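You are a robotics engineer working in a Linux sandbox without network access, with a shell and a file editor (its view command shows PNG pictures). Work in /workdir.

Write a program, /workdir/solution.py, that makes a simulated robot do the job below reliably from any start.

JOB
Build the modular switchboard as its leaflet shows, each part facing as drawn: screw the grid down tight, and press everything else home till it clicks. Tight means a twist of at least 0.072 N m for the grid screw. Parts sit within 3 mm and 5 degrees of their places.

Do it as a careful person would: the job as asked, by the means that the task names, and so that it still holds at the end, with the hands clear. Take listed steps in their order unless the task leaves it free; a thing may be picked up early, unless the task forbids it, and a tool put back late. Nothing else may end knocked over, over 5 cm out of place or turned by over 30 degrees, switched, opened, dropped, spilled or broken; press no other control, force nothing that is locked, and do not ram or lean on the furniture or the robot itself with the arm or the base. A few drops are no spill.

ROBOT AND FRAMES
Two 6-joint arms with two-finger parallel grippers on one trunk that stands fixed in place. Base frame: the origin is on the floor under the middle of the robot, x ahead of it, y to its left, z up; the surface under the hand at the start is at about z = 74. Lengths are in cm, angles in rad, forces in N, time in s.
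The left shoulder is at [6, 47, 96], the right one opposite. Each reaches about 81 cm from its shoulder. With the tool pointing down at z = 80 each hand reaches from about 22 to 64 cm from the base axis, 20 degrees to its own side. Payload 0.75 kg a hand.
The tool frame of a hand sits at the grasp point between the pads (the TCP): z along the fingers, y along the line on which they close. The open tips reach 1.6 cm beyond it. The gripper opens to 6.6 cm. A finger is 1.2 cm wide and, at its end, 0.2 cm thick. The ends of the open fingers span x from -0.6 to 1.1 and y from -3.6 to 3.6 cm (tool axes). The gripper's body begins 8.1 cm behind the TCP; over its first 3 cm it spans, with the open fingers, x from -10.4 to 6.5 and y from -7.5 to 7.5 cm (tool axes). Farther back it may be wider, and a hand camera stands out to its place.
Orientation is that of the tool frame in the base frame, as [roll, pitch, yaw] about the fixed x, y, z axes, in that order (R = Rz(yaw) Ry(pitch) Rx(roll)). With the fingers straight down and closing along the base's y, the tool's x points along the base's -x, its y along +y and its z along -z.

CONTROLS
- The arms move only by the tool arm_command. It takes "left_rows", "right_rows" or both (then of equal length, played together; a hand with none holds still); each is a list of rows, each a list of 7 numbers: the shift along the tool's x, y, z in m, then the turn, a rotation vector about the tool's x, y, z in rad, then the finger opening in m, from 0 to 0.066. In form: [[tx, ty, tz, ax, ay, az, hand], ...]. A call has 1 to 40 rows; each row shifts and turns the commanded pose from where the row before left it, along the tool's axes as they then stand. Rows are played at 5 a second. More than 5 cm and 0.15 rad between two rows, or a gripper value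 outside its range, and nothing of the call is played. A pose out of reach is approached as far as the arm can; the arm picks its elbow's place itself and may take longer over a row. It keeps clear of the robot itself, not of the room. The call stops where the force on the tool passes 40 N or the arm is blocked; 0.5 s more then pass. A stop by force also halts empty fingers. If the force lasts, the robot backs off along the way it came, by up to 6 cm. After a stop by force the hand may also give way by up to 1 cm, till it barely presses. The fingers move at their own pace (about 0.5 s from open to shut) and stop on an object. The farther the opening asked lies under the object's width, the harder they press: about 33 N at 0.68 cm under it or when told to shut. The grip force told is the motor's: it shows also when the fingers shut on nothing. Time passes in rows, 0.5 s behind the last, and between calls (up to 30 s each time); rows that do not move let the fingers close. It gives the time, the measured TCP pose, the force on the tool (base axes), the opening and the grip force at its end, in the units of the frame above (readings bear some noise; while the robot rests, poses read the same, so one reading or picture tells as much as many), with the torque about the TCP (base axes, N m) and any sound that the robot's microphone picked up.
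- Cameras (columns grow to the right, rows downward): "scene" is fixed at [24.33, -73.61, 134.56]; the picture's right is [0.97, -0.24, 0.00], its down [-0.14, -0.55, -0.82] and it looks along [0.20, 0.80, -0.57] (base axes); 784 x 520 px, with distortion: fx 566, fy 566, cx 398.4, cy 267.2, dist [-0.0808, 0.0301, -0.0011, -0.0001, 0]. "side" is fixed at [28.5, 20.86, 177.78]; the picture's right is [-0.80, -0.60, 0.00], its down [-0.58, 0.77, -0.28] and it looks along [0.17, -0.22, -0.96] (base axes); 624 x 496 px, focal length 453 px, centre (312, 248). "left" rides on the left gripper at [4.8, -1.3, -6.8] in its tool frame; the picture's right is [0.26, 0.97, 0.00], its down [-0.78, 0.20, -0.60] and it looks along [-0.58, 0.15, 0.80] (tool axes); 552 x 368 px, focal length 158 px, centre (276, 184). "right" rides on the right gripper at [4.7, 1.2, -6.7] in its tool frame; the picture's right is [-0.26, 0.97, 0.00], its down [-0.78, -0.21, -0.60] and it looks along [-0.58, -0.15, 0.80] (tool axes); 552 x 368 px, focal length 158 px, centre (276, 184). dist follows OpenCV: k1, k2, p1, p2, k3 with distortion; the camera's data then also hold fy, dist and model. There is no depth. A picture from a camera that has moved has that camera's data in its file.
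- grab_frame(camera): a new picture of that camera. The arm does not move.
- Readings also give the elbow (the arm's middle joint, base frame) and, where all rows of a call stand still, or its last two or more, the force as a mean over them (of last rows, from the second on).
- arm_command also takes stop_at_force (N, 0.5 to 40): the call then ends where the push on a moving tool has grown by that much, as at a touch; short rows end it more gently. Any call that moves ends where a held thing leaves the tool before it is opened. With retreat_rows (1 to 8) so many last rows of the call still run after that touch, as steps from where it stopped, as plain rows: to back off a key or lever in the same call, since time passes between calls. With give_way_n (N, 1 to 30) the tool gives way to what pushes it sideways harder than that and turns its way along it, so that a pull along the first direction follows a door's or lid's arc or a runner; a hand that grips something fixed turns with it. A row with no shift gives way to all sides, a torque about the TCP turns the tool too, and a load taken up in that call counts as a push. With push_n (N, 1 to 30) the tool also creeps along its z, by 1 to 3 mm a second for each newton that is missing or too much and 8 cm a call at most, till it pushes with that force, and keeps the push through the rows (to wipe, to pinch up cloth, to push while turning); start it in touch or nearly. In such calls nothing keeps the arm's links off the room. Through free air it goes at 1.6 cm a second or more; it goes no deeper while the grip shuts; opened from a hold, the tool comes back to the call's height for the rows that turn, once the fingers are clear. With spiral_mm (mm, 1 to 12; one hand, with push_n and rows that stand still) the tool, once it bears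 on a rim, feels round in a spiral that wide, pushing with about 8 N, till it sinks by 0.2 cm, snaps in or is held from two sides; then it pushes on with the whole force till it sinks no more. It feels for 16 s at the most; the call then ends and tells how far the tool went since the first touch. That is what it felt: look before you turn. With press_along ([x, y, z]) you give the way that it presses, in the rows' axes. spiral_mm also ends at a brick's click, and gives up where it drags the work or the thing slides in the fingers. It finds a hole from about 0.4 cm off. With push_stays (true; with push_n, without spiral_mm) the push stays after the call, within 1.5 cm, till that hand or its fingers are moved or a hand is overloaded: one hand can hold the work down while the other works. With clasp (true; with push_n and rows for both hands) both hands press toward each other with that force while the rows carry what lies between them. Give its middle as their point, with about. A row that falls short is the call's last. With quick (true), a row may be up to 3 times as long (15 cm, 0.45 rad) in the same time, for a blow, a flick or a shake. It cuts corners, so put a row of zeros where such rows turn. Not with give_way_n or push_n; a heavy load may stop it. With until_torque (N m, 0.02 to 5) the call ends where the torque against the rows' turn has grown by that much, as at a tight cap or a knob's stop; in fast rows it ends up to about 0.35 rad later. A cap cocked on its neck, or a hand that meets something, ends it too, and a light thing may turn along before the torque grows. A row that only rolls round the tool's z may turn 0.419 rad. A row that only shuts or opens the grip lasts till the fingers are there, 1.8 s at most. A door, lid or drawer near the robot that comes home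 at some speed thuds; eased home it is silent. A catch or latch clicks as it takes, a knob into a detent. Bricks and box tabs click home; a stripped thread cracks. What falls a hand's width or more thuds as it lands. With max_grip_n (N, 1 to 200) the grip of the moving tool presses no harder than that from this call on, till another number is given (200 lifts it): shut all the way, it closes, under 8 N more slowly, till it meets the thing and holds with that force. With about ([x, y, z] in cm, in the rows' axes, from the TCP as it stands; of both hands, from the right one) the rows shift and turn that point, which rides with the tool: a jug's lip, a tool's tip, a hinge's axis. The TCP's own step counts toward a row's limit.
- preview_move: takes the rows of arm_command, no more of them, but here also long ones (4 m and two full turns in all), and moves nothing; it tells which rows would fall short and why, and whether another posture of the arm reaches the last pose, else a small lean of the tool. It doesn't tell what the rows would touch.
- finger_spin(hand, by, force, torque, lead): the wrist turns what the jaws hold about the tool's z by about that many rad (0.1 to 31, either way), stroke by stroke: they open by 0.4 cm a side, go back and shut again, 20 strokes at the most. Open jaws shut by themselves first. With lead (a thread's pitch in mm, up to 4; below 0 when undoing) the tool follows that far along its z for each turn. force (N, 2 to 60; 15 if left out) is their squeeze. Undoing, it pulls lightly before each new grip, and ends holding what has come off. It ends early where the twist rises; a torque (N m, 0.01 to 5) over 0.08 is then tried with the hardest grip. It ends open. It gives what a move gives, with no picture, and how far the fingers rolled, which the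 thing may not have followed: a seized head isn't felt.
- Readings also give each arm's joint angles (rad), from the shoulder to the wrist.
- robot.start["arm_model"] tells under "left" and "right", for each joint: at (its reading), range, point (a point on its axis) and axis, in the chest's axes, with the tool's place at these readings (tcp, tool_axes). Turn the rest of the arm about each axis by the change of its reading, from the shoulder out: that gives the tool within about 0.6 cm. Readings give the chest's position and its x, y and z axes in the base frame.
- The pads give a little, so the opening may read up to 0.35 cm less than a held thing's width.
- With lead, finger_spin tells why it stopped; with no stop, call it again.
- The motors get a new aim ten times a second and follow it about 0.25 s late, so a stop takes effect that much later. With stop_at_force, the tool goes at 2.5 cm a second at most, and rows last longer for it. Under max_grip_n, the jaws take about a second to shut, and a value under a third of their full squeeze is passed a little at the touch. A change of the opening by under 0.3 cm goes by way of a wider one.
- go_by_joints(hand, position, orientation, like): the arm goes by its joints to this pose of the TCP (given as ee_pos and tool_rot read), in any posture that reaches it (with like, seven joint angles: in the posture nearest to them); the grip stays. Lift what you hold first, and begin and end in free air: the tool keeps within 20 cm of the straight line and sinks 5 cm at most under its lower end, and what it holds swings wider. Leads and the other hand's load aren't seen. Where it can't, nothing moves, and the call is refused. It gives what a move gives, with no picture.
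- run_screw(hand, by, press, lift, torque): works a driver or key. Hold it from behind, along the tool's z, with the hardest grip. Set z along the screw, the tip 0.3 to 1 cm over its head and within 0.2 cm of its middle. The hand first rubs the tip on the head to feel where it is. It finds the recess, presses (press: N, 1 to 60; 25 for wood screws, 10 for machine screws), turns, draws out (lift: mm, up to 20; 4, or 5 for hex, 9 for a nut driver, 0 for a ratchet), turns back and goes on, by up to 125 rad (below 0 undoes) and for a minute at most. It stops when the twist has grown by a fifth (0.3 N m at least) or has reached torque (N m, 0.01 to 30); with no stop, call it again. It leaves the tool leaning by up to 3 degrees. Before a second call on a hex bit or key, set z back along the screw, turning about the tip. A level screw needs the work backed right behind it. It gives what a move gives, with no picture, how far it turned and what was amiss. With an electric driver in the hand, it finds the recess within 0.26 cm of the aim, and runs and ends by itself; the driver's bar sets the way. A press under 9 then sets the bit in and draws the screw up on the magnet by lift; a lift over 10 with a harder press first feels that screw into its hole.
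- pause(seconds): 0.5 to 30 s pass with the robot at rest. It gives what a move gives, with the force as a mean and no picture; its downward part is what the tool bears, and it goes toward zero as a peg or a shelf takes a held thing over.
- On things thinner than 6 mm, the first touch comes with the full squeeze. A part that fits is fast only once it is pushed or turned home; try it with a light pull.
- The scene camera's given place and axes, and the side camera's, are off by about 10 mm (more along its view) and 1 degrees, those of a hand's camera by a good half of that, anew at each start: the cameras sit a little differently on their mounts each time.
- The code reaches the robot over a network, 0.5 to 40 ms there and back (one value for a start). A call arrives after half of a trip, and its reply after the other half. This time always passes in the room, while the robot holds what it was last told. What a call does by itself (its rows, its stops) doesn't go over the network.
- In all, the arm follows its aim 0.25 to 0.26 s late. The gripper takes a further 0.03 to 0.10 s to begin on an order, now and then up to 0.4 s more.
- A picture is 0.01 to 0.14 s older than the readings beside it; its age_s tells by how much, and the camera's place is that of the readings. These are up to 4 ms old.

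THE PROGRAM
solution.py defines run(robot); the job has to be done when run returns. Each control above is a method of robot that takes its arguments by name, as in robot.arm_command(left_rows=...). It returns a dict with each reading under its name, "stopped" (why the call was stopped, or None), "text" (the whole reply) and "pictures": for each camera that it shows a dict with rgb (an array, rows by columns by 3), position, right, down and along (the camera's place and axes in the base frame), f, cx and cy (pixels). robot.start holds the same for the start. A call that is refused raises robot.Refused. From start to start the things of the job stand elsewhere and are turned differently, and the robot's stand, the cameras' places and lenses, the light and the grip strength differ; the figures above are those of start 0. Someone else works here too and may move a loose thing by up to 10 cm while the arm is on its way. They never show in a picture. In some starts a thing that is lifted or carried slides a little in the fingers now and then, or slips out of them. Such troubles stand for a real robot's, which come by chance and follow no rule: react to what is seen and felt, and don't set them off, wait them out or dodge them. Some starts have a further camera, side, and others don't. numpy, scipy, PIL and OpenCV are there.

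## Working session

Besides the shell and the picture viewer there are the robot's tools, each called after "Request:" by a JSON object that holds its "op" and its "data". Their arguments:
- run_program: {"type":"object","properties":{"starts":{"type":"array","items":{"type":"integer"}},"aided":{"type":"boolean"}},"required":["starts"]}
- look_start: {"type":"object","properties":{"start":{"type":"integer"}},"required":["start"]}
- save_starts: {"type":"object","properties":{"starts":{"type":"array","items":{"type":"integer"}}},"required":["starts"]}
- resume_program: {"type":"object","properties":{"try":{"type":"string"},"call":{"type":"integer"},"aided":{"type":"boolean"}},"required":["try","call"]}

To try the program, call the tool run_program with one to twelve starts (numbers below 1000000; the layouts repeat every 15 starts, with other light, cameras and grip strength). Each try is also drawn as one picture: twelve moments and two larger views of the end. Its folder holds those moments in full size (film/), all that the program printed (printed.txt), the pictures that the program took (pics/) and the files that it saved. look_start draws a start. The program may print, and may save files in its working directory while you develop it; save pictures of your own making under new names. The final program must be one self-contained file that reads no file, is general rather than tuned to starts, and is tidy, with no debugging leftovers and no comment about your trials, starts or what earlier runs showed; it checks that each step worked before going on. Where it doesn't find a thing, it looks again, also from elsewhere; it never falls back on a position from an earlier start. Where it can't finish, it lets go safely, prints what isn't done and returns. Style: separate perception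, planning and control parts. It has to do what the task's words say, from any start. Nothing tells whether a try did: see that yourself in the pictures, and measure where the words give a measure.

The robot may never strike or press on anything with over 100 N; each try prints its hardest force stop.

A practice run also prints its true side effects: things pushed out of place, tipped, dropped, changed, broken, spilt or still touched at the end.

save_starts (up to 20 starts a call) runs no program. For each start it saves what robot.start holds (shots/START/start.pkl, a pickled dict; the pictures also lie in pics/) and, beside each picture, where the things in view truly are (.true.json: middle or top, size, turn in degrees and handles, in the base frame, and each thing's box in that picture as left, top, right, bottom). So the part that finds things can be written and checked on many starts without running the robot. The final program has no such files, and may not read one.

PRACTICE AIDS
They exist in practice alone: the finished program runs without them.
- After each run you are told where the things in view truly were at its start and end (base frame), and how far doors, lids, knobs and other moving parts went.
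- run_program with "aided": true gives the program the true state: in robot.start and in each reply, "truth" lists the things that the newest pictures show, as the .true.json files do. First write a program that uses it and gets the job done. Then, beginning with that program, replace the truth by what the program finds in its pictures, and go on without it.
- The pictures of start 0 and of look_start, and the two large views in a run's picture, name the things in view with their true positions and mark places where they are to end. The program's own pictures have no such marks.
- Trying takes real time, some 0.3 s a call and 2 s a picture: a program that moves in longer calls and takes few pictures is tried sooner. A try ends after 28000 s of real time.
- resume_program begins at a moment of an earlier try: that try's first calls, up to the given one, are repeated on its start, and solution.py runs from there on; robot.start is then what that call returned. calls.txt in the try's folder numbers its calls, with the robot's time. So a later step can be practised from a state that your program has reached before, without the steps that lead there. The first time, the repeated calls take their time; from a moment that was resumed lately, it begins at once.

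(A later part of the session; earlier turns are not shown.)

View /workdir/v/a.png

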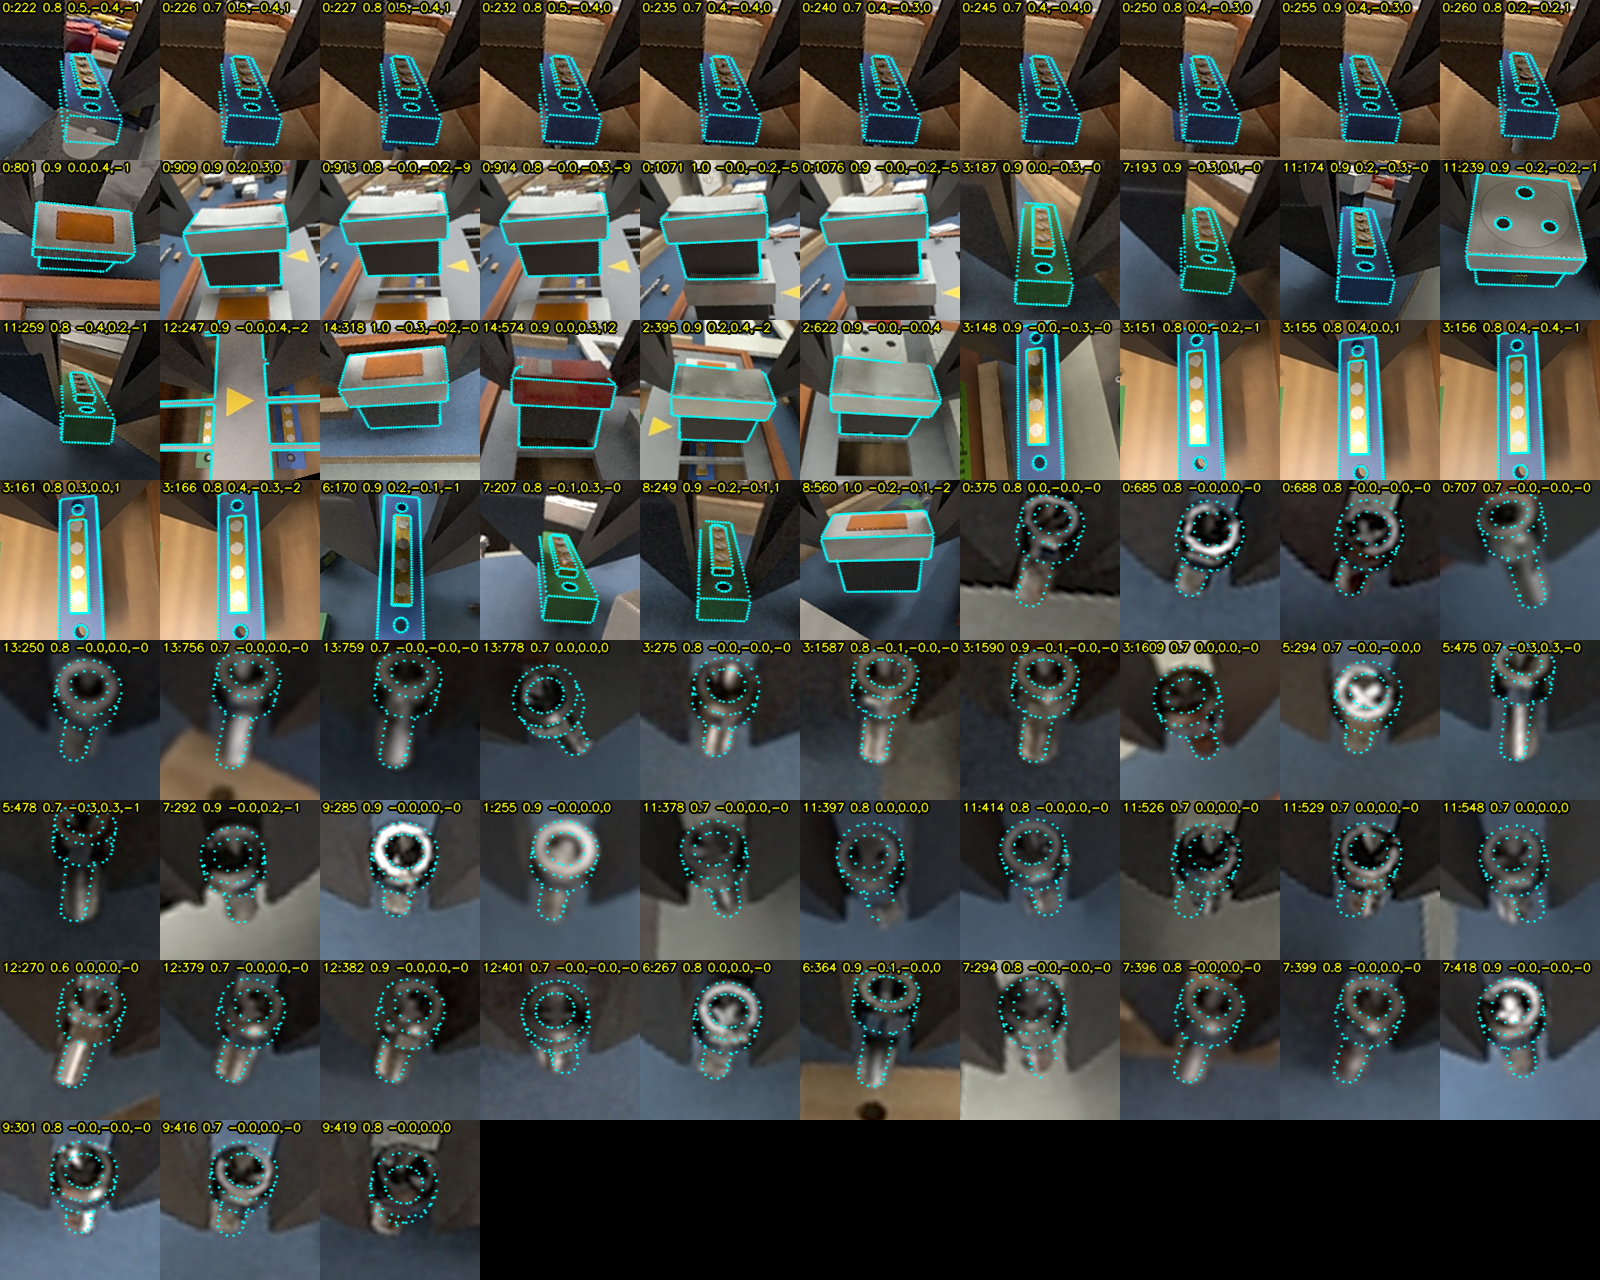

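```bash
cd /workdir && wc -l src/*.py && cat src/a_geometry.py src/b_models.py
```

```text
   154 src/a_geometry.py
   356 src/b_models.py
   610 src/c_perception.py
   389 src/d_planning.py
   163 src/e_control.py
   816 src/f_job.py
  2488 total
"""Builds the modular switchboard of the leaflet with two arms and their hand cameras.

Lengths are in cm, angles in rad, poses are 4 x 4 matrices. The work frame has its origin under the
middle of the wall box, on the mat, with x away from the robot, y to its left and z up.

The file has five parts: geometry, models, perception, planning and control.
"""
import contextlib
import functools
import itertools
from dataclasses import dataclass, field, replace

import cv2
import numpy as np
from scipy.spatial.transform import Rotation

# ======================================================================================
# Geometry
# ======================================================================================

DEG = np.pi / 180
X, Y, Z = np.eye(3)


def shift(x=0.0, y=0.0, z=0.0):
    pose = np.eye(4)
    pose[:3, 3] = x, y, z
    return pose


def turn(rotation_vector):
    pose = np.eye(4)
    pose[:3, :3] = cv2.Rodrigues(np.asarray(rotation_vector, float))[0]
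    return pose


def inverse(pose):
    result = np.eye(4)
    result[:3, :3] = pose[:3, :3].T
    result[:3, 3] = -pose[:3, :3].T @ pose[:3, 3]
    return result


def apply(pose, points):
    return np.asarray(points, float) @ pose[:3, :3].T + pose[:3, 3]


def nudged(pose, step):
    """The pose shifted by step[:3] and turned about its own origin by step[3:], in outer axes."""
    result = turn(step[3:]) @ pose
    result[:3, 3] = pose[:3, 3] + step[:3]
    return result


def difference(pose, reference):
    """The step that nudges the reference into the pose."""
    rotation = Rotation.from_matrix(pose[:3, :3] @ reference[:3, :3].T)
    return np.r_[pose[:3, 3] - reference[:3, 3], rotation.as_rotvec()]


def lever(offset):
    """Turns a small step of a body at one point into its step at a point that lies offset from it."""
    result = np.eye(6)
    result[:3, 3:] = np.cross(offset, np.eye(3))
    return result


def spread(*deviations):
    return np.diag(np.square(deviations))


def length(vectors):
    return np.linalg.norm(vectors, axis=-1)


def unit(vectors):
    return vectors / np.maximum(length(vectors), 1e-9)[..., None]


def yaw_of(pose):
    return np.arctan2(pose[1, 0], pose[0, 0])


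def tilt_of(pose):
    return np.arccos(np.clip(pose[2, 2], -1, 1))


def lattice(*axes):
    return np.stack(np.meshgrid(*axes, indexing="ij"), -1).reshape(-1, len(axes)).astype(float)


FINGERS_DOWN = turn(np.pi * Y)


class Linkage:
    """Kinematics of one arm as its motors read it: waist, shoulder, elbow and three wrist joints."""

    def __init__(self, start, side):
        model = start["arm_model"][side]
        points = np.array(model["point"])
        self.sense = np.sign(model["axis"][0][2])
        self.shoulder = points[1] + start["chest position"]
        upper = points[3] - points[1]
        self.upper = length(upper)
        self.crank = np.arctan2(length(upper[:2]), upper[2]) - model["at"][1]
        self.fore = length(points[5] - points[3])
        self.hand = length(model["tcp"] - points[5])
        self.low, self.high = np.delete(model["range"], 2, axis=0).T
        self.span = self.upper + self.fore
        self.posture = 1  # 1 while the wrist is bent down from the forearm's line, -1 while it is bent up

    def motion(self, q):
        """The tool's pose, and its step for a unit turn of each joint."""
        s = self.sense
        chain = ((s * Z, q[0], 0), (Y, q[1] + self.crank, self.upper), (Y, q[2] - self.crank, self.fore),
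                 (s * Z, q[3], 0), (Y, q[4], 0), (s * Z, q[5], self.hand))
        pose, axes, points = shift(*self.shoulder), [], []
        for axis, angle, link in chain:
            axes.append(pose[:3, :3] @ axis)
            points.append(pose[:3, 3])
            pose = pose @ turn(angle * axis) @ shift(z=link)
        return pose, np.hstack([np.cross(axes, pose[:3, 3] - points), axes]).T

    def pose(self, q):
        return self.motion(q)[0]

    def wrist(self, poses):
        """The wrist's middle as seen from the shoulder."""
        return poses[..., :3, 3] - poses[..., :3, 2] * self.hand - self.shoulder

    def joints(self, poses):
        """Joint angles for one pose or an array of poses, elbow up."""
        wrist = self.wrist(poses)
        heading = np.arctan2(wrist[..., 1], wrist[..., 0])
        cosine = (length(wrist) ** 2 - self.upper ** 2 - self.fore ** 2) / (2 * self.upper * self.fore)
        bend = np.arccos(np.clip(cosine, -1, 1))
        lean = (np.arctan2(length(wrist[..., :2]), wrist[..., 2])
                - np.arctan2(self.fore * np.sin(bend), self.upper + self.fore * np.cos(bend)))
        slope = lean + bend
        along = np.stack([np.cos(heading) * np.sin(slope), np.sin(heading) * np.sin(slope), np.cos(slope)], -1)
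        across = np.stack([-np.sin(heading), np.cos(heading), 0 * heading], -1)
        m = np.stack([np.cross(across, along), across, along], -2) @ poses[..., :3, :3]
        s, p = self.sense, self.posture
        return np.stack([s * heading, lean - self.crank, bend + self.crank,
                         s * np.arctan2(p * m[..., 1, 2], p * m[..., 0, 2]), p * np.arccos(np.clip(m[..., 2, 2], -1, 1)),
                         s * np.arctan2(p * m[..., 2, 1], -p * m[..., 2, 0])], -1)

    def weight_levers(self, q):
        """How strongly the arm's weight turns each joint, in rough units."""
        upper, fore, roll, pitch = q[..., 1] + self.crank, q[..., 1] + q[..., 2], q[..., 3], q[..., 4]
        hand = np.sin(fore) * np.cos(pitch) + np.cos(fore) * np.sin(pitch) * np.cos(roll)
        elbow = np.sin(fore) + 0.2 * hand
        return np.stack([0 * fore, 1.3 * np.sin(upper) + elbow, elbow, -np.sin(fore) * np.sin(pitch) * np.sin(roll),
                         np.cos(fore) * np.sin(pitch) + np.sin(fore) * np.cos(pitch) * np.cos(roll), 0 * fore], -1)
# ======================================================================================
# Models: the shapes of the kit, the bench and the hand, and what the leaflet asks for
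# ======================================================================================


class Shape:
    """A rigid body: the edges that show in a picture, and the blocks and upright drums that fill it."""

    def __init__(self, edges=(), solids=()):
        self.edges = np.array(edges, float).reshape(-1, 2, 3)
        self.solids = np.array(solids, float).reshape(-1, 7)
        self.centres, self.halves, self.round = self.solids[:, :3], self.solids[:, 3:6], self.solids[:, 6] > 0
        self.radius = length(abs(self.centres) + self.halves).max(initial=0)
        self.low = (self.centres - self.halves).min(0, initial=np.inf)
        self.high = (self.centres + self.halves).max(0, initial=-np.inf)

    def distance(self, points):
        """From each point to the body; below zero inside it."""
        offsets = points[..., None, :] - self.centres
        gaps = abs(offsets) - self.halves
        gaps[..., self.round, 0] = length(offsets[..., self.round, :2]) - self.halves[self.round, 0]
        gaps[..., self.round, 1] = -np.inf
        return (length(np.maximum(gaps, 0)) + np.minimum(gaps.max(-1), 0)).min(-1, initial=np.inf)

    def hides(self, eye, points, margin=-0.03):
        """Whether the body, grown by the margin, stands between the eye and each point."""
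        start, halves = eye - self.centres, np.maximum(self.halves + margin, 0.005)
        rays = (points - eye)[:, None] + 1e-9
        enter = (-np.sign(rays) * halves - start) / rays
        leave = (np.sign(rays) * halves - start) / rays
        if self.round.any():
            flat, origin = rays[..., :2], start[self.round, :2]
            nearest = -(flat * origin).sum(-1) / (flat ** 2).sum(-1)
            inside = halves[self.round, 0] ** 2 - ((origin + nearest[..., None] * flat) ** 2).sum(-1)
            chord = np.sign(inside) * np.sqrt(abs(inside)) / length(flat)
            enter[:, self.round, 0], leave[:, self.round, 0] = nearest - chord, nearest + chord
        enter, leave = enter.max(-1), leave.min(-1)
        return ((enter < leave) & (enter < 0.999) & (leave > 0)).any(-1)

    def grown(self, margin):
        return Shape(solids=self.solids + margin * np.array([0, 0, 0, 1, 1, 1, 0]))

    def corners(self):
        return lattice(*zip(self.low, self.high))

    def surface(self):
        """Points on the block that bounds the body."""
        return lattice(*(np.linspace(a, b, int((b - a) / 2) + 2) for a, b in zip(self.low, self.high)))

    def outline(self, eye):
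        """The edges, with the sides of the drums as they are seen from the eye."""
        centres, halves = self.centres[self.round], self.halves[self.round]
        towards = (eye - centres) * [1, 1, 0]
        sine = np.minimum(halves[:, :1] / np.maximum(length(towards), 1e-6)[:, None], 1)
        lines = [self.edges]
        for side in (-1, 1):
            normal = unit(towards) * sine + side * np.cross(Z, unit(towards)) * np.sqrt(1 - sine ** 2)
            middle = centres + halves[:, :1] * normal
            lines.append(np.stack([middle - halves * Z, middle + halves * Z], 1))
        return np.concatenate(lines)


def loop(corners):
    return list(zip(corners, np.roll(corners, -1, axis=0)))


def rectangle(half_x, half_y, z, x=0.0, y=0.0):
    return loop([(x + i * half_x, y + j * half_y, z) for i, j in ((-1, -1), (1, -1), (1, 1), (-1, 1))])


def circle(radius, z, x=0.0, y=0.0):
    angles = np.linspace(0, 2 * np.pi, 12 if radius < 0.8 else 24, endpoint=False)
    radius /= np.cos(angles[1] / 2)
    return loop([(x + radius * np.cos(a), y + radius * np.sin(a), z) for a in angles])


def frame(half_x, half_y, foot, top):
    """All twelve edges of a block."""
    posts = [((x, y, foot), (x, y, top)) for x in (-half_x, half_x) for y in (-half_y, half_y)]
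    return rectangle(half_x, half_y, foot) + rectangle(half_x, half_y, top) + posts


def block(half_x, half_y, foot, top, x=0.0, y=0.0):
    return [(x, y, (foot + top) / 2, half_x, half_y, (top - foot) / 2, 0)]


def drum(radius, foot, top, x=0.0, y=0.0):
    return [(x, y, (foot + top) / 2, radius, radius, (top - foot) / 2, 1)]


def span(xs, ys, zs):
    return block(np.ptp(xs) / 2, np.ptp(ys) / 2, *zs, np.mean(xs), np.mean(ys))


def both(make):
    return make(-1) + make(1)


@dataclass(eq=False)
class Thing:
    shape: Shape
    pose: np.ndarray = field(default_factory=shift)

    def distance(self, points):
        return self.shape.distance(apply(inverse(self.pose), points))

    def hides(self, eye, points, margin=-0.03):
        back = inverse(self.pose)
        return self.shape.hides(apply(back, eye), apply(back, points), margin)


MAT_HEIGHT = 75.2
MAT_X, MAT_Y = (-12.0, 20.18), (-40.56, 39.55)
TABLE_Z, TABLE_FRONT = -1.2, -15.18
BOX_X, BOX_Y, BOX_TOP = 8.0, 11.25, 5.0
INNER_X, INNER_Y, FLOOR = 7.13, 10.38, 0.66
LEDGE_Y, LEDGE_TOP = 7.64, 4.1
BAR_X, PEG_Y, SCREW_Y, ROW_X, PITCH = 3.0, 2.8, 9.0, 3.35, 2.25

BOX = Shape(
    rectangle(BOX_X, BOX_Y, BOX_TOP) + rectangle(INNER_X, INNER_Y, BOX_TOP) + rectangle(INNER_X, LEDGE_Y, FLOOR)
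    + rectangle(INNER_X, LEDGE_Y, LEDGE_TOP)[::2] + both(lambda s: rectangle(0.6, 2.0, FLOOR, s * BAR_X)),
    block(BOX_X, BOX_Y, 0, FLOOR)
    + both(lambda s: span((s * INNER_X, s * BOX_X), (-BOX_Y, BOX_Y), (0, BOX_TOP))
           + span((-BOX_X, BOX_X), (s * INNER_Y, s * BOX_Y), (0, BOX_TOP))
           + span((-INNER_X, INNER_X), (s * LEDGE_Y, s * INNER_Y), (0, LEDGE_TOP))))

BENCH = Shape(
    [((MAT_X[0], MAT_Y[0], 0), (MAT_X[0], MAT_Y[1], 0)), ((MAT_X[1], MAT_Y[0], 0), (MAT_X[1], -10, 0)),
     ((TABLE_FRONT, -60, TABLE_Z), (TABLE_FRONT, 40, TABLE_Z))] + [((MAT_X[0], y, 0), (17, y, 0)) for y in MAT_Y],
    span(MAT_X, MAT_Y, (TABLE_Z, 0)) + span((TABLE_FRONT, 28), (-90, 43), (-5, TABLE_Z)))

RACK_TOP, HOLDER_FLOOR = 2.2, 0.5
CHOCKS = both(lambda s: block(0.65, 4.6, 0, 0.9, 8.65 * s) + block(4.1, 0.65, 0, 0.9, 0, 11.9 * s))
RACK_PLACES = [(-4, 27, RACK_TOP), (11.6, 27, RACK_TOP)]
RACKS = both(lambda s: sum((block(5.8, 1.0, 0, z, x, y + 8.5 * s) for x, y, z in RACK_PLACES), []))
DRIVER_REST = sum((block(0.3, 0.6, 0, 0.8, x, y) for x in (13.4, 17.2) for y in (-6.5, 7.5)), [])
HOLDER = block(1.0, 3.0, 0, HOLDER_FLOOR, 15.7, -30.4) + both(lambda s: block(0.3, 3.0, 0, 1.3, 15.7 + 0.7 * s, -30.4))
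FITTINGS = Shape(solids=CHOCKS + RACKS + DRIVER_REST + HOLDER)

ROOM = Shape(solids=span((MAT_X[1], 22), (-90, 43), (0, 2)) + span((21, 28), (-90, 43), (0, 4.5))
             + span((27, 35), (-120, 90), (0, 90)) + span((-12, 20), (-62, -42.6), (TABLE_Z, 1.3))
             + span((-12, 20), (-100, -62), (0, 8)) + span((20, 28), (-100, -55), (0, 36))
             + sum((span((20.9 + 0.6 * step, 28), (-21, 21), (4, 9 + 5 * step)) for step in range(6)), []))
CLUTTER = Shape(solids=span((TABLE_FRONT, MAT_X[1]), (-42, 42), (0, 4.5)))  # where any loose part may stand
STAND = Shape(solids=span((-30, 18.5), (-62, 62), (60, 83.5)))

WIDEST = 6.6
FINGERTIP = np.array([0.34, 0.0, 1.63])
PAD = FINGERTIP - 0.5 * Z
FINGER_SECTIONS = np.array([  # z, x from, x to, y from and y to beyond the half opening; tool axes
    [1.63, -0.14, 0.82, 0.0, 0.18], [-2.0, -1.44, 1.55, 0.36, 1.77], [-2.8, -1.72, 1.72, 0.44, 2.5],
    [-3.5, -2.0, 1.9, 0.5, 3.0], [-4.5, -2.33, 2.06, 0.6, 3.1], [-6.0, -2.4, 2.1, 0.7, 3.0],
    [-8.1, -2.4, 2.1, 0.7, 3.0]])


def finger_corners(opening):
    """Corners by finger and cross-section, in tool axes."""
    return np.array([[[(x, side * (opening / 2 + y), z) for x in (x0, x1) for y in (y0, y1)]
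                      for z, x0, x1, y0, y1 in FINGER_SECTIONS] for side in (-1, 1)])


def finger_edges(opening, eye):
    """The straight edges that outline the fingers for a camera at the eye, in tool axes."""
    edges = []
    for side, corners in zip((-1, 1), finger_corners(opening)):
        edges.append((corners[0, 3], corners[1, 3]))
        if opening / 2 - side * eye[1] > 0.9:
            edges += [(corners[0, 0], corners[4, 0]), (corners[0, 0], corners[0, 2])]
    return edges


def hand_points(opening, mount):
    """Points on the hand's surface in tool axes, and the room that each should have to spare."""
    heights = np.array([1.63, 1.2, 0.7, 0.1, -0.6, -1.3, -2.0, -2.8, -3.5, -4.5, -6.0])
    sections = np.array([np.interp(-heights, -FINGER_SECTIONS[:, 0], column) for column in FINGER_SECTIONS.T]).T
    points = [lattice(np.linspace(x0, x1, 3), side * (opening / 2 + np.array([y0, y1])), [z])
              for z, x0, x1, y0, y1 in sections for side in (-1, 1)]
    points += [lattice([-2.7, 0, 3], np.linspace(-1, 1, 7) * max(5.3, opening / 2 + 4.2), [-8.1, -11]),
               lattice([-3.5, 3.5], [-3.5, 3.5], [-15, -19, -23]),
               lattice([-10.4, -8, -6], [-2.3, 0, 2.3], [-9.5, -13.5]),
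               mount[:3, 3] + lattice([-0.6, 0.6, 1.8], [-1.2, 0, 1.2], [0.5, -2])]
    points = np.concatenate(points)
    return points, np.interp(-points[:, 2], [-1, 4.5, 8], [0, 0.08, 0.7])


# Colours of level faces, as logarithms against the mat (lightness, red over blue, green over both), and their leeway.
WHITE = (0.95, 0.48, 0.00, 0.18, 0.09, 0.04)
CREAM = (0.83, 0.70, 0.05, 0.20, 0.10, 0.04)
SLATE = (0.79, 0.37, 0.00, 0.25, 0.10, 0.04)
STEEL = (0.50, 0.48, 0.00, 0.55, 0.14, 0.04)
GREY = (0.47, 0.45, 0.00, 0.27, 0.09, 0.04)
BLACK = (-0.35, 0.40, 0.00, 0.40, 0.20, 0.06)
CRIMSON = (0.05, 1.50, -0.44, 0.50, 0.60, 0.20)
ORANGE = (0.15, 2.10, 0.25, 0.40, 0.70, 0.25)
YELLOW = (0.74, 1.60, 0.47, 0.30, 0.45, 0.20)
GREEN = (-0.10, 0.44, 0.50, 0.30, 0.20, 0.18)
BLUE = (0.08, -0.30, -0.09, 0.35, 0.25, 0.05)


def patches(colour, points, normal=Z):
    return [(*point, *normal, *colour) for point in points]


def coat(colour, half_x, half_y, z):
    """Patches on the four upright faces of a block."""
    return both(lambda s: patches(colour, [(s * half_x, 0.7 * half_y, z)], s * X)
                + patches(colour, [(0, s * half_y, z)], s * Y))


@dataclass(eq=False)
class Kind:
    """A kind of part. Its frame lies in the middle of its foot and is the work frame's way round when built in."""
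    name: str
    shape: Shape
    patches: list  # spots whose colours tell it from other kinds: point, normal, colour
    grips: list  # the point between the pads, the heading of the line on which they close, the width there
    outlines: int  # in how many turns about its z it has the same outline
    symmetry: int  # in how many of them it is the same altogether

    @property
    def plate(self):
        return self.shape.high[0] > 6

    def turns(self, count):
        return [turn(2 * np.pi * i / count * Z) for i in range(count)]


class Part(Thing):
    def __init__(self, kind, pose):
        super().__init__(kind.shape, pose)
        self.kind = kind
        self.evidence = 0.0  # the log odds that it faces this way and not the other, where only a small sign tells
        self.inspected = False


CAP_FOOT, CAP_TOP, ROUND = 2.3, 3.5, 12


def module(name, slots, colour, marks, edges=(), solids=(), symmetry=1):
    cap, body = slots * PITCH / 2 - 0.015, slots * PITCH / 2 - 0.215
    shape = Shape([*frame(1.92, body, 0, CAP_FOOT), *frame(2.25, cap, CAP_FOOT, CAP_TOP), *edges],
                  [*block(1.92, body, 0, CAP_FOOT), *block(2.25, cap, CAP_FOOT, CAP_TOP), *solids])
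    spots = marks + coat(colour, 2.25, cap, 2.9) + coat(BLACK, 1.92, body, 0.8) + patches(BLACK, [(0, 0, 0)], -Z)
    return Kind(name, shape, spots, [((0, 0, 3.0), 0, 4.5), ((0, 0, 3.0), 90 * DEG, 2 * cap)], 2 * slots, symmetry)


def switch(name, colour):
    plate = block(1.92, 0.9, CAP_TOP, 3.63) + block(0.6, 0.9, CAP_TOP, 3.75, 1.3) + block(0.3, 0.9, CAP_TOP, 3.83, 1.6)
    marks = patches(WHITE, [(-0.9, 0, 3.63)]) + patches(colour, [(0.3, 0, 3.65), (1.1, 0, 3.75)])
    return module(name, 1, colour, marks, solids=plate)


def bar(name, colour):
    shape = Shape(frame(0.9, 3.5, 0, 1) + frame(0.39, 2.07, 1, 1.35) + both(lambda s: circle(0.27, 1, 0, s * PEG_Y)),
                  block(0.9, 3.5, 0, 1) + block(0.39, 2.07, 1, 1.35))
    spots = (patches(colour, lattice([-0.6, 0.6], [-2.45, 2.45], [1])) + coat(colour, 0.9, 3.5, 0.5)
             + patches(colour, [(0, -1.5, 0), (0, 1.5, 0)], -Z))
    return Kind(name, shape, spots, [((0, y, 0.8), 0, 1.8) for y in (0, -2.2, 2.2)], 2, 2)


def all_round(height, width):
    return [((0, 0, height), heading * DEG, width) for heading in range(0, 180, 30)]


def ring(radius, z, angles=(0, 90, 180, 270)):
    return [(radius * np.cos(angle * DEG), radius * np.sin(angle * DEG), z) for angle in angles]


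FAN_DOTS = ring(1.76, CAP_TOP, (-120, -60, 0))
SOCKET_HOLES = [(1.16, 0, CAP_TOP), (-0.75, 0.96, CAP_TOP), (-0.75, -0.96, CAP_TOP)]
ROCKER = switch("white rocker switch", WHITE)
RED, BELL = switch("red power switch", CRIMSON), switch("grey bell push", GREY)
BLANK = module("cream blank", 1, CREAM, patches(CREAM, lattice([-1.2, 0, 1.2], [0], [CAP_TOP])), symmetry=2)
AMBER = module("amber indicator", 1, WHITE,
               patches(ORANGE, ring(0.6, 3.6, (0, 180))) + patches(WHITE, ring(1.8, CAP_TOP, (0, 180))), symmetry=2)
FAN = module("fan regulator", 2, WHITE, patches(BLUE, FAN_DOTS[:2]) + patches(WHITE, SOCKET_HOLES),
             sum((circle(r, z, x, y) for r, (x, y, z) in zip((0.26, 0.22, 0.18), FAN_DOTS)), []), drum(0.3, CAP_TOP, 4.5))
SOCKET = module("socket", 2, WHITE, patches(BLACK, SOCKET_HOLES) + patches(WHITE, ring(1.2, CAP_TOP, (60, -60))),
                sum((circle(r, z, x, y) for r, (x, y, z) in zip((0.39, 0.31, 0.31), SOCKET_HOLES)), []))
BLUE_BAR, GREEN_BAR = bar("blue neutral bar", BLUE), bar("green earth bar", GREEN)
SCREW = Kind("grid screw",
             Shape(circle(0.43, 1.8) + circle(0.25, 1.8) + circle(0.43, 1.4) + circle(0.2, 0),
                   drum(0.43, 1.4, 1.8) + drum(0.2, 0, 1.4)),
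             patches(STEEL, ring(0.3, 1.8)) + coat(STEEL, 0.14, 0.18, 0.7), all_round(1.7, 0.9), ROUND, ROUND)
KNOB = Kind("regulator knob", Shape(circle(1.35, 0) + circle(1.33, 1.35) + circle(0.94, 1.48), drum(1.35, 0, 1.35)),
            patches(STEEL, ring(0.5, 1.48)) + patches(BLACK, ring(1.17, 1.35)) + patches(BLACK, ring(0.8, 0), -Z),
            all_round(0.95, 2.7), ROUND, ROUND)
HANDLE = 15.5  # from the screwdriver's tip to where the fingers hold it
DRIVER = Kind("screwdriver", Shape(
    circle(0.25, 1.55) + circle(1.25, 12.75) + circle(1.6, 18.75),
    drum(0.25, 0.4, 10.3) + drum(1.26, 10.7, 12.75) + drum(1.45, 13.4, 14.2) + drum(1.6, 14.8, 19.4)
    + block(0.05, 0.05, 0, 0.4) + block(0.85, 0.85, 10.3, 20.4)),
    [patch for spoke in ring(1, 0, range(0, 360, 45)) for colour, radius, z in ((GREEN, 1.26, 12), (BLACK, 1.6, 17))
     for patch in patches(colour, [radius * np.array(spoke) + z * Z], spoke)], [], ROUND, ROUND)
DRIVER_LYING = shift(z=1.45) @ turn(-87 * DEG * X) @ shift(z=-HANDLE)
ROWS = {ROW_X: [AMBER, ROCKER, ROCKER, ROCKER, FAN], -ROW_X: [RED, SOCKET, BLANK, ROCKER, BELL]}
MODULES = sum(ROWS.values(), [])


def slots():
    """Each module's kind, the middle of its slot in the grid and half the slot's width."""
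    for x, kinds in ROWS.items():
        y = 3 * PITCH
        for kind in kinds:
            half = round(2 * kind.shape.high[1] / PITCH) * PITCH / 2
            yield kind, x, y - half, half - 0.135
            y -= 2 * half


GRID = Kind("module grid", Shape(
    rectangle(7.01, 10.28, 0.5) + both(lambda s: circle(0.24, 0.5, 0, s * SCREW_Y))
    + sum((rectangle(2.0, half, 0.5, x, y) for _, x, y, half in slots()), []),
    block(1.35, 10.26, 0, 0.5) + both(lambda s: span((s * 5.35, s * 7), (-10.26, 10.26), (0, 0.5))
                                      + span((-7, 7), (s * 6.615, s * 10.26), (0, 0.5)))
    + sum((block(2.1, 0.135, 0, 0.5, x, y + half + 0.135) for _, x, y, half in slots() if y < 5), [])),
    patches(SLATE, lattice([-4, 4], [-8.5, 8.5], [0.5])) + patches(YELLOW, [(0, 0, 0.5)]),
    [((0, PITCH / 2, 0.1), 0, 2.7), ((0, -PITCH / 2, 0.1), 0, 2.7)], 2, 1)
COVER = Kind("cover plate", Shape(
    frame(8.2, 11.6, 0, 0.7) + both(lambda s: rectangle(2.31, 6.81, 0.7, s * ROW_X)),
    block(1.04, 11.6, 0, 0.7) + both(lambda s: span((s * 5.66, s * 8.2), (-11.6, 11.6), (0, 0.7))
                                     + span((-8.2, 8.2), (s * 6.81, s * 11.6), (0, 0.7)))),
    patches(WHITE, lattice([-7, 0, 7], [-9, 0, 9], [0.7])), [((0, 0, 0.8), 0, 2.08)], 2, 2)


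@dataclass(eq=False)
class Seat:
    """The place of one part in the switchboard."""
    kind: Kind
    pose: np.ndarray
    entry: float  # how high over its seat the part meets the rim that guides it
    release: float  # how high over its seat the fingers may let it go
    force: float  # what it takes to make it click, in N; zero where nothing clicks
    part: Part = None
    turned: float = 0.0  # how far the fingers have spun a screw
    done: bool = False


GRID_TOP, MODULE_FOOT, SCREW_FOOT = 4.6, 2.4, 3.2
FACE = MODULE_FOOT + CAP_TOP
FULL_ROWS = Shape(  # all ten modules together, without the hairlines between like colours
    both(lambda s: rectangle(2.25, 6.735, FACE, s * ROW_X))
    + [((-ROW_X - 2.25, i * PITCH, FACE), (-ROW_X + 2.25, i * PITCH, FACE)) for i in (-2, -1, 0, 2)]
    + sum((circle(0.26 - 0.04 * i, FACE, ROW_X + x, y - 2 * PITCH) for i, (x, y, _) in enumerate(FAN_DOTS)), []),
    both(lambda s: block(2.25, 6.735, GRID_TOP, FACE, s * ROW_X)))


def leaflet():
    """The seats in the order of the leaflet's steps."""
    return [Seat(BLUE_BAR, shift(BAR_X, 0, FLOOR), 0.8, 0.1, 10),
            Seat(GREEN_BAR, shift(-BAR_X, 0, FLOOR), 0.8, 0.1, 10),
            Seat(GRID, shift(z=LEDGE_TOP), BOX_TOP - LEDGE_TOP, 0, 0),
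            *(Seat(SCREW, shift(0, y, SCREW_FOOT), GRID_TOP - SCREW_FOOT, 0.45, 0) for y in (-SCREW_Y, SCREW_Y)),
            *(Seat(kind, shift(x, y, MODULE_FOOT), GRID_TOP - MODULE_FOOT, 0.15, 7) for kind, x, y, _ in slots()),
            Seat(COVER, shift(z=BOX_TOP), FACE - BOX_TOP, 0.62, 10),
            Seat(KNOB, shift(ROW_X, -2 * PITCH, FACE), 1.0, 0.2, 7)]
```

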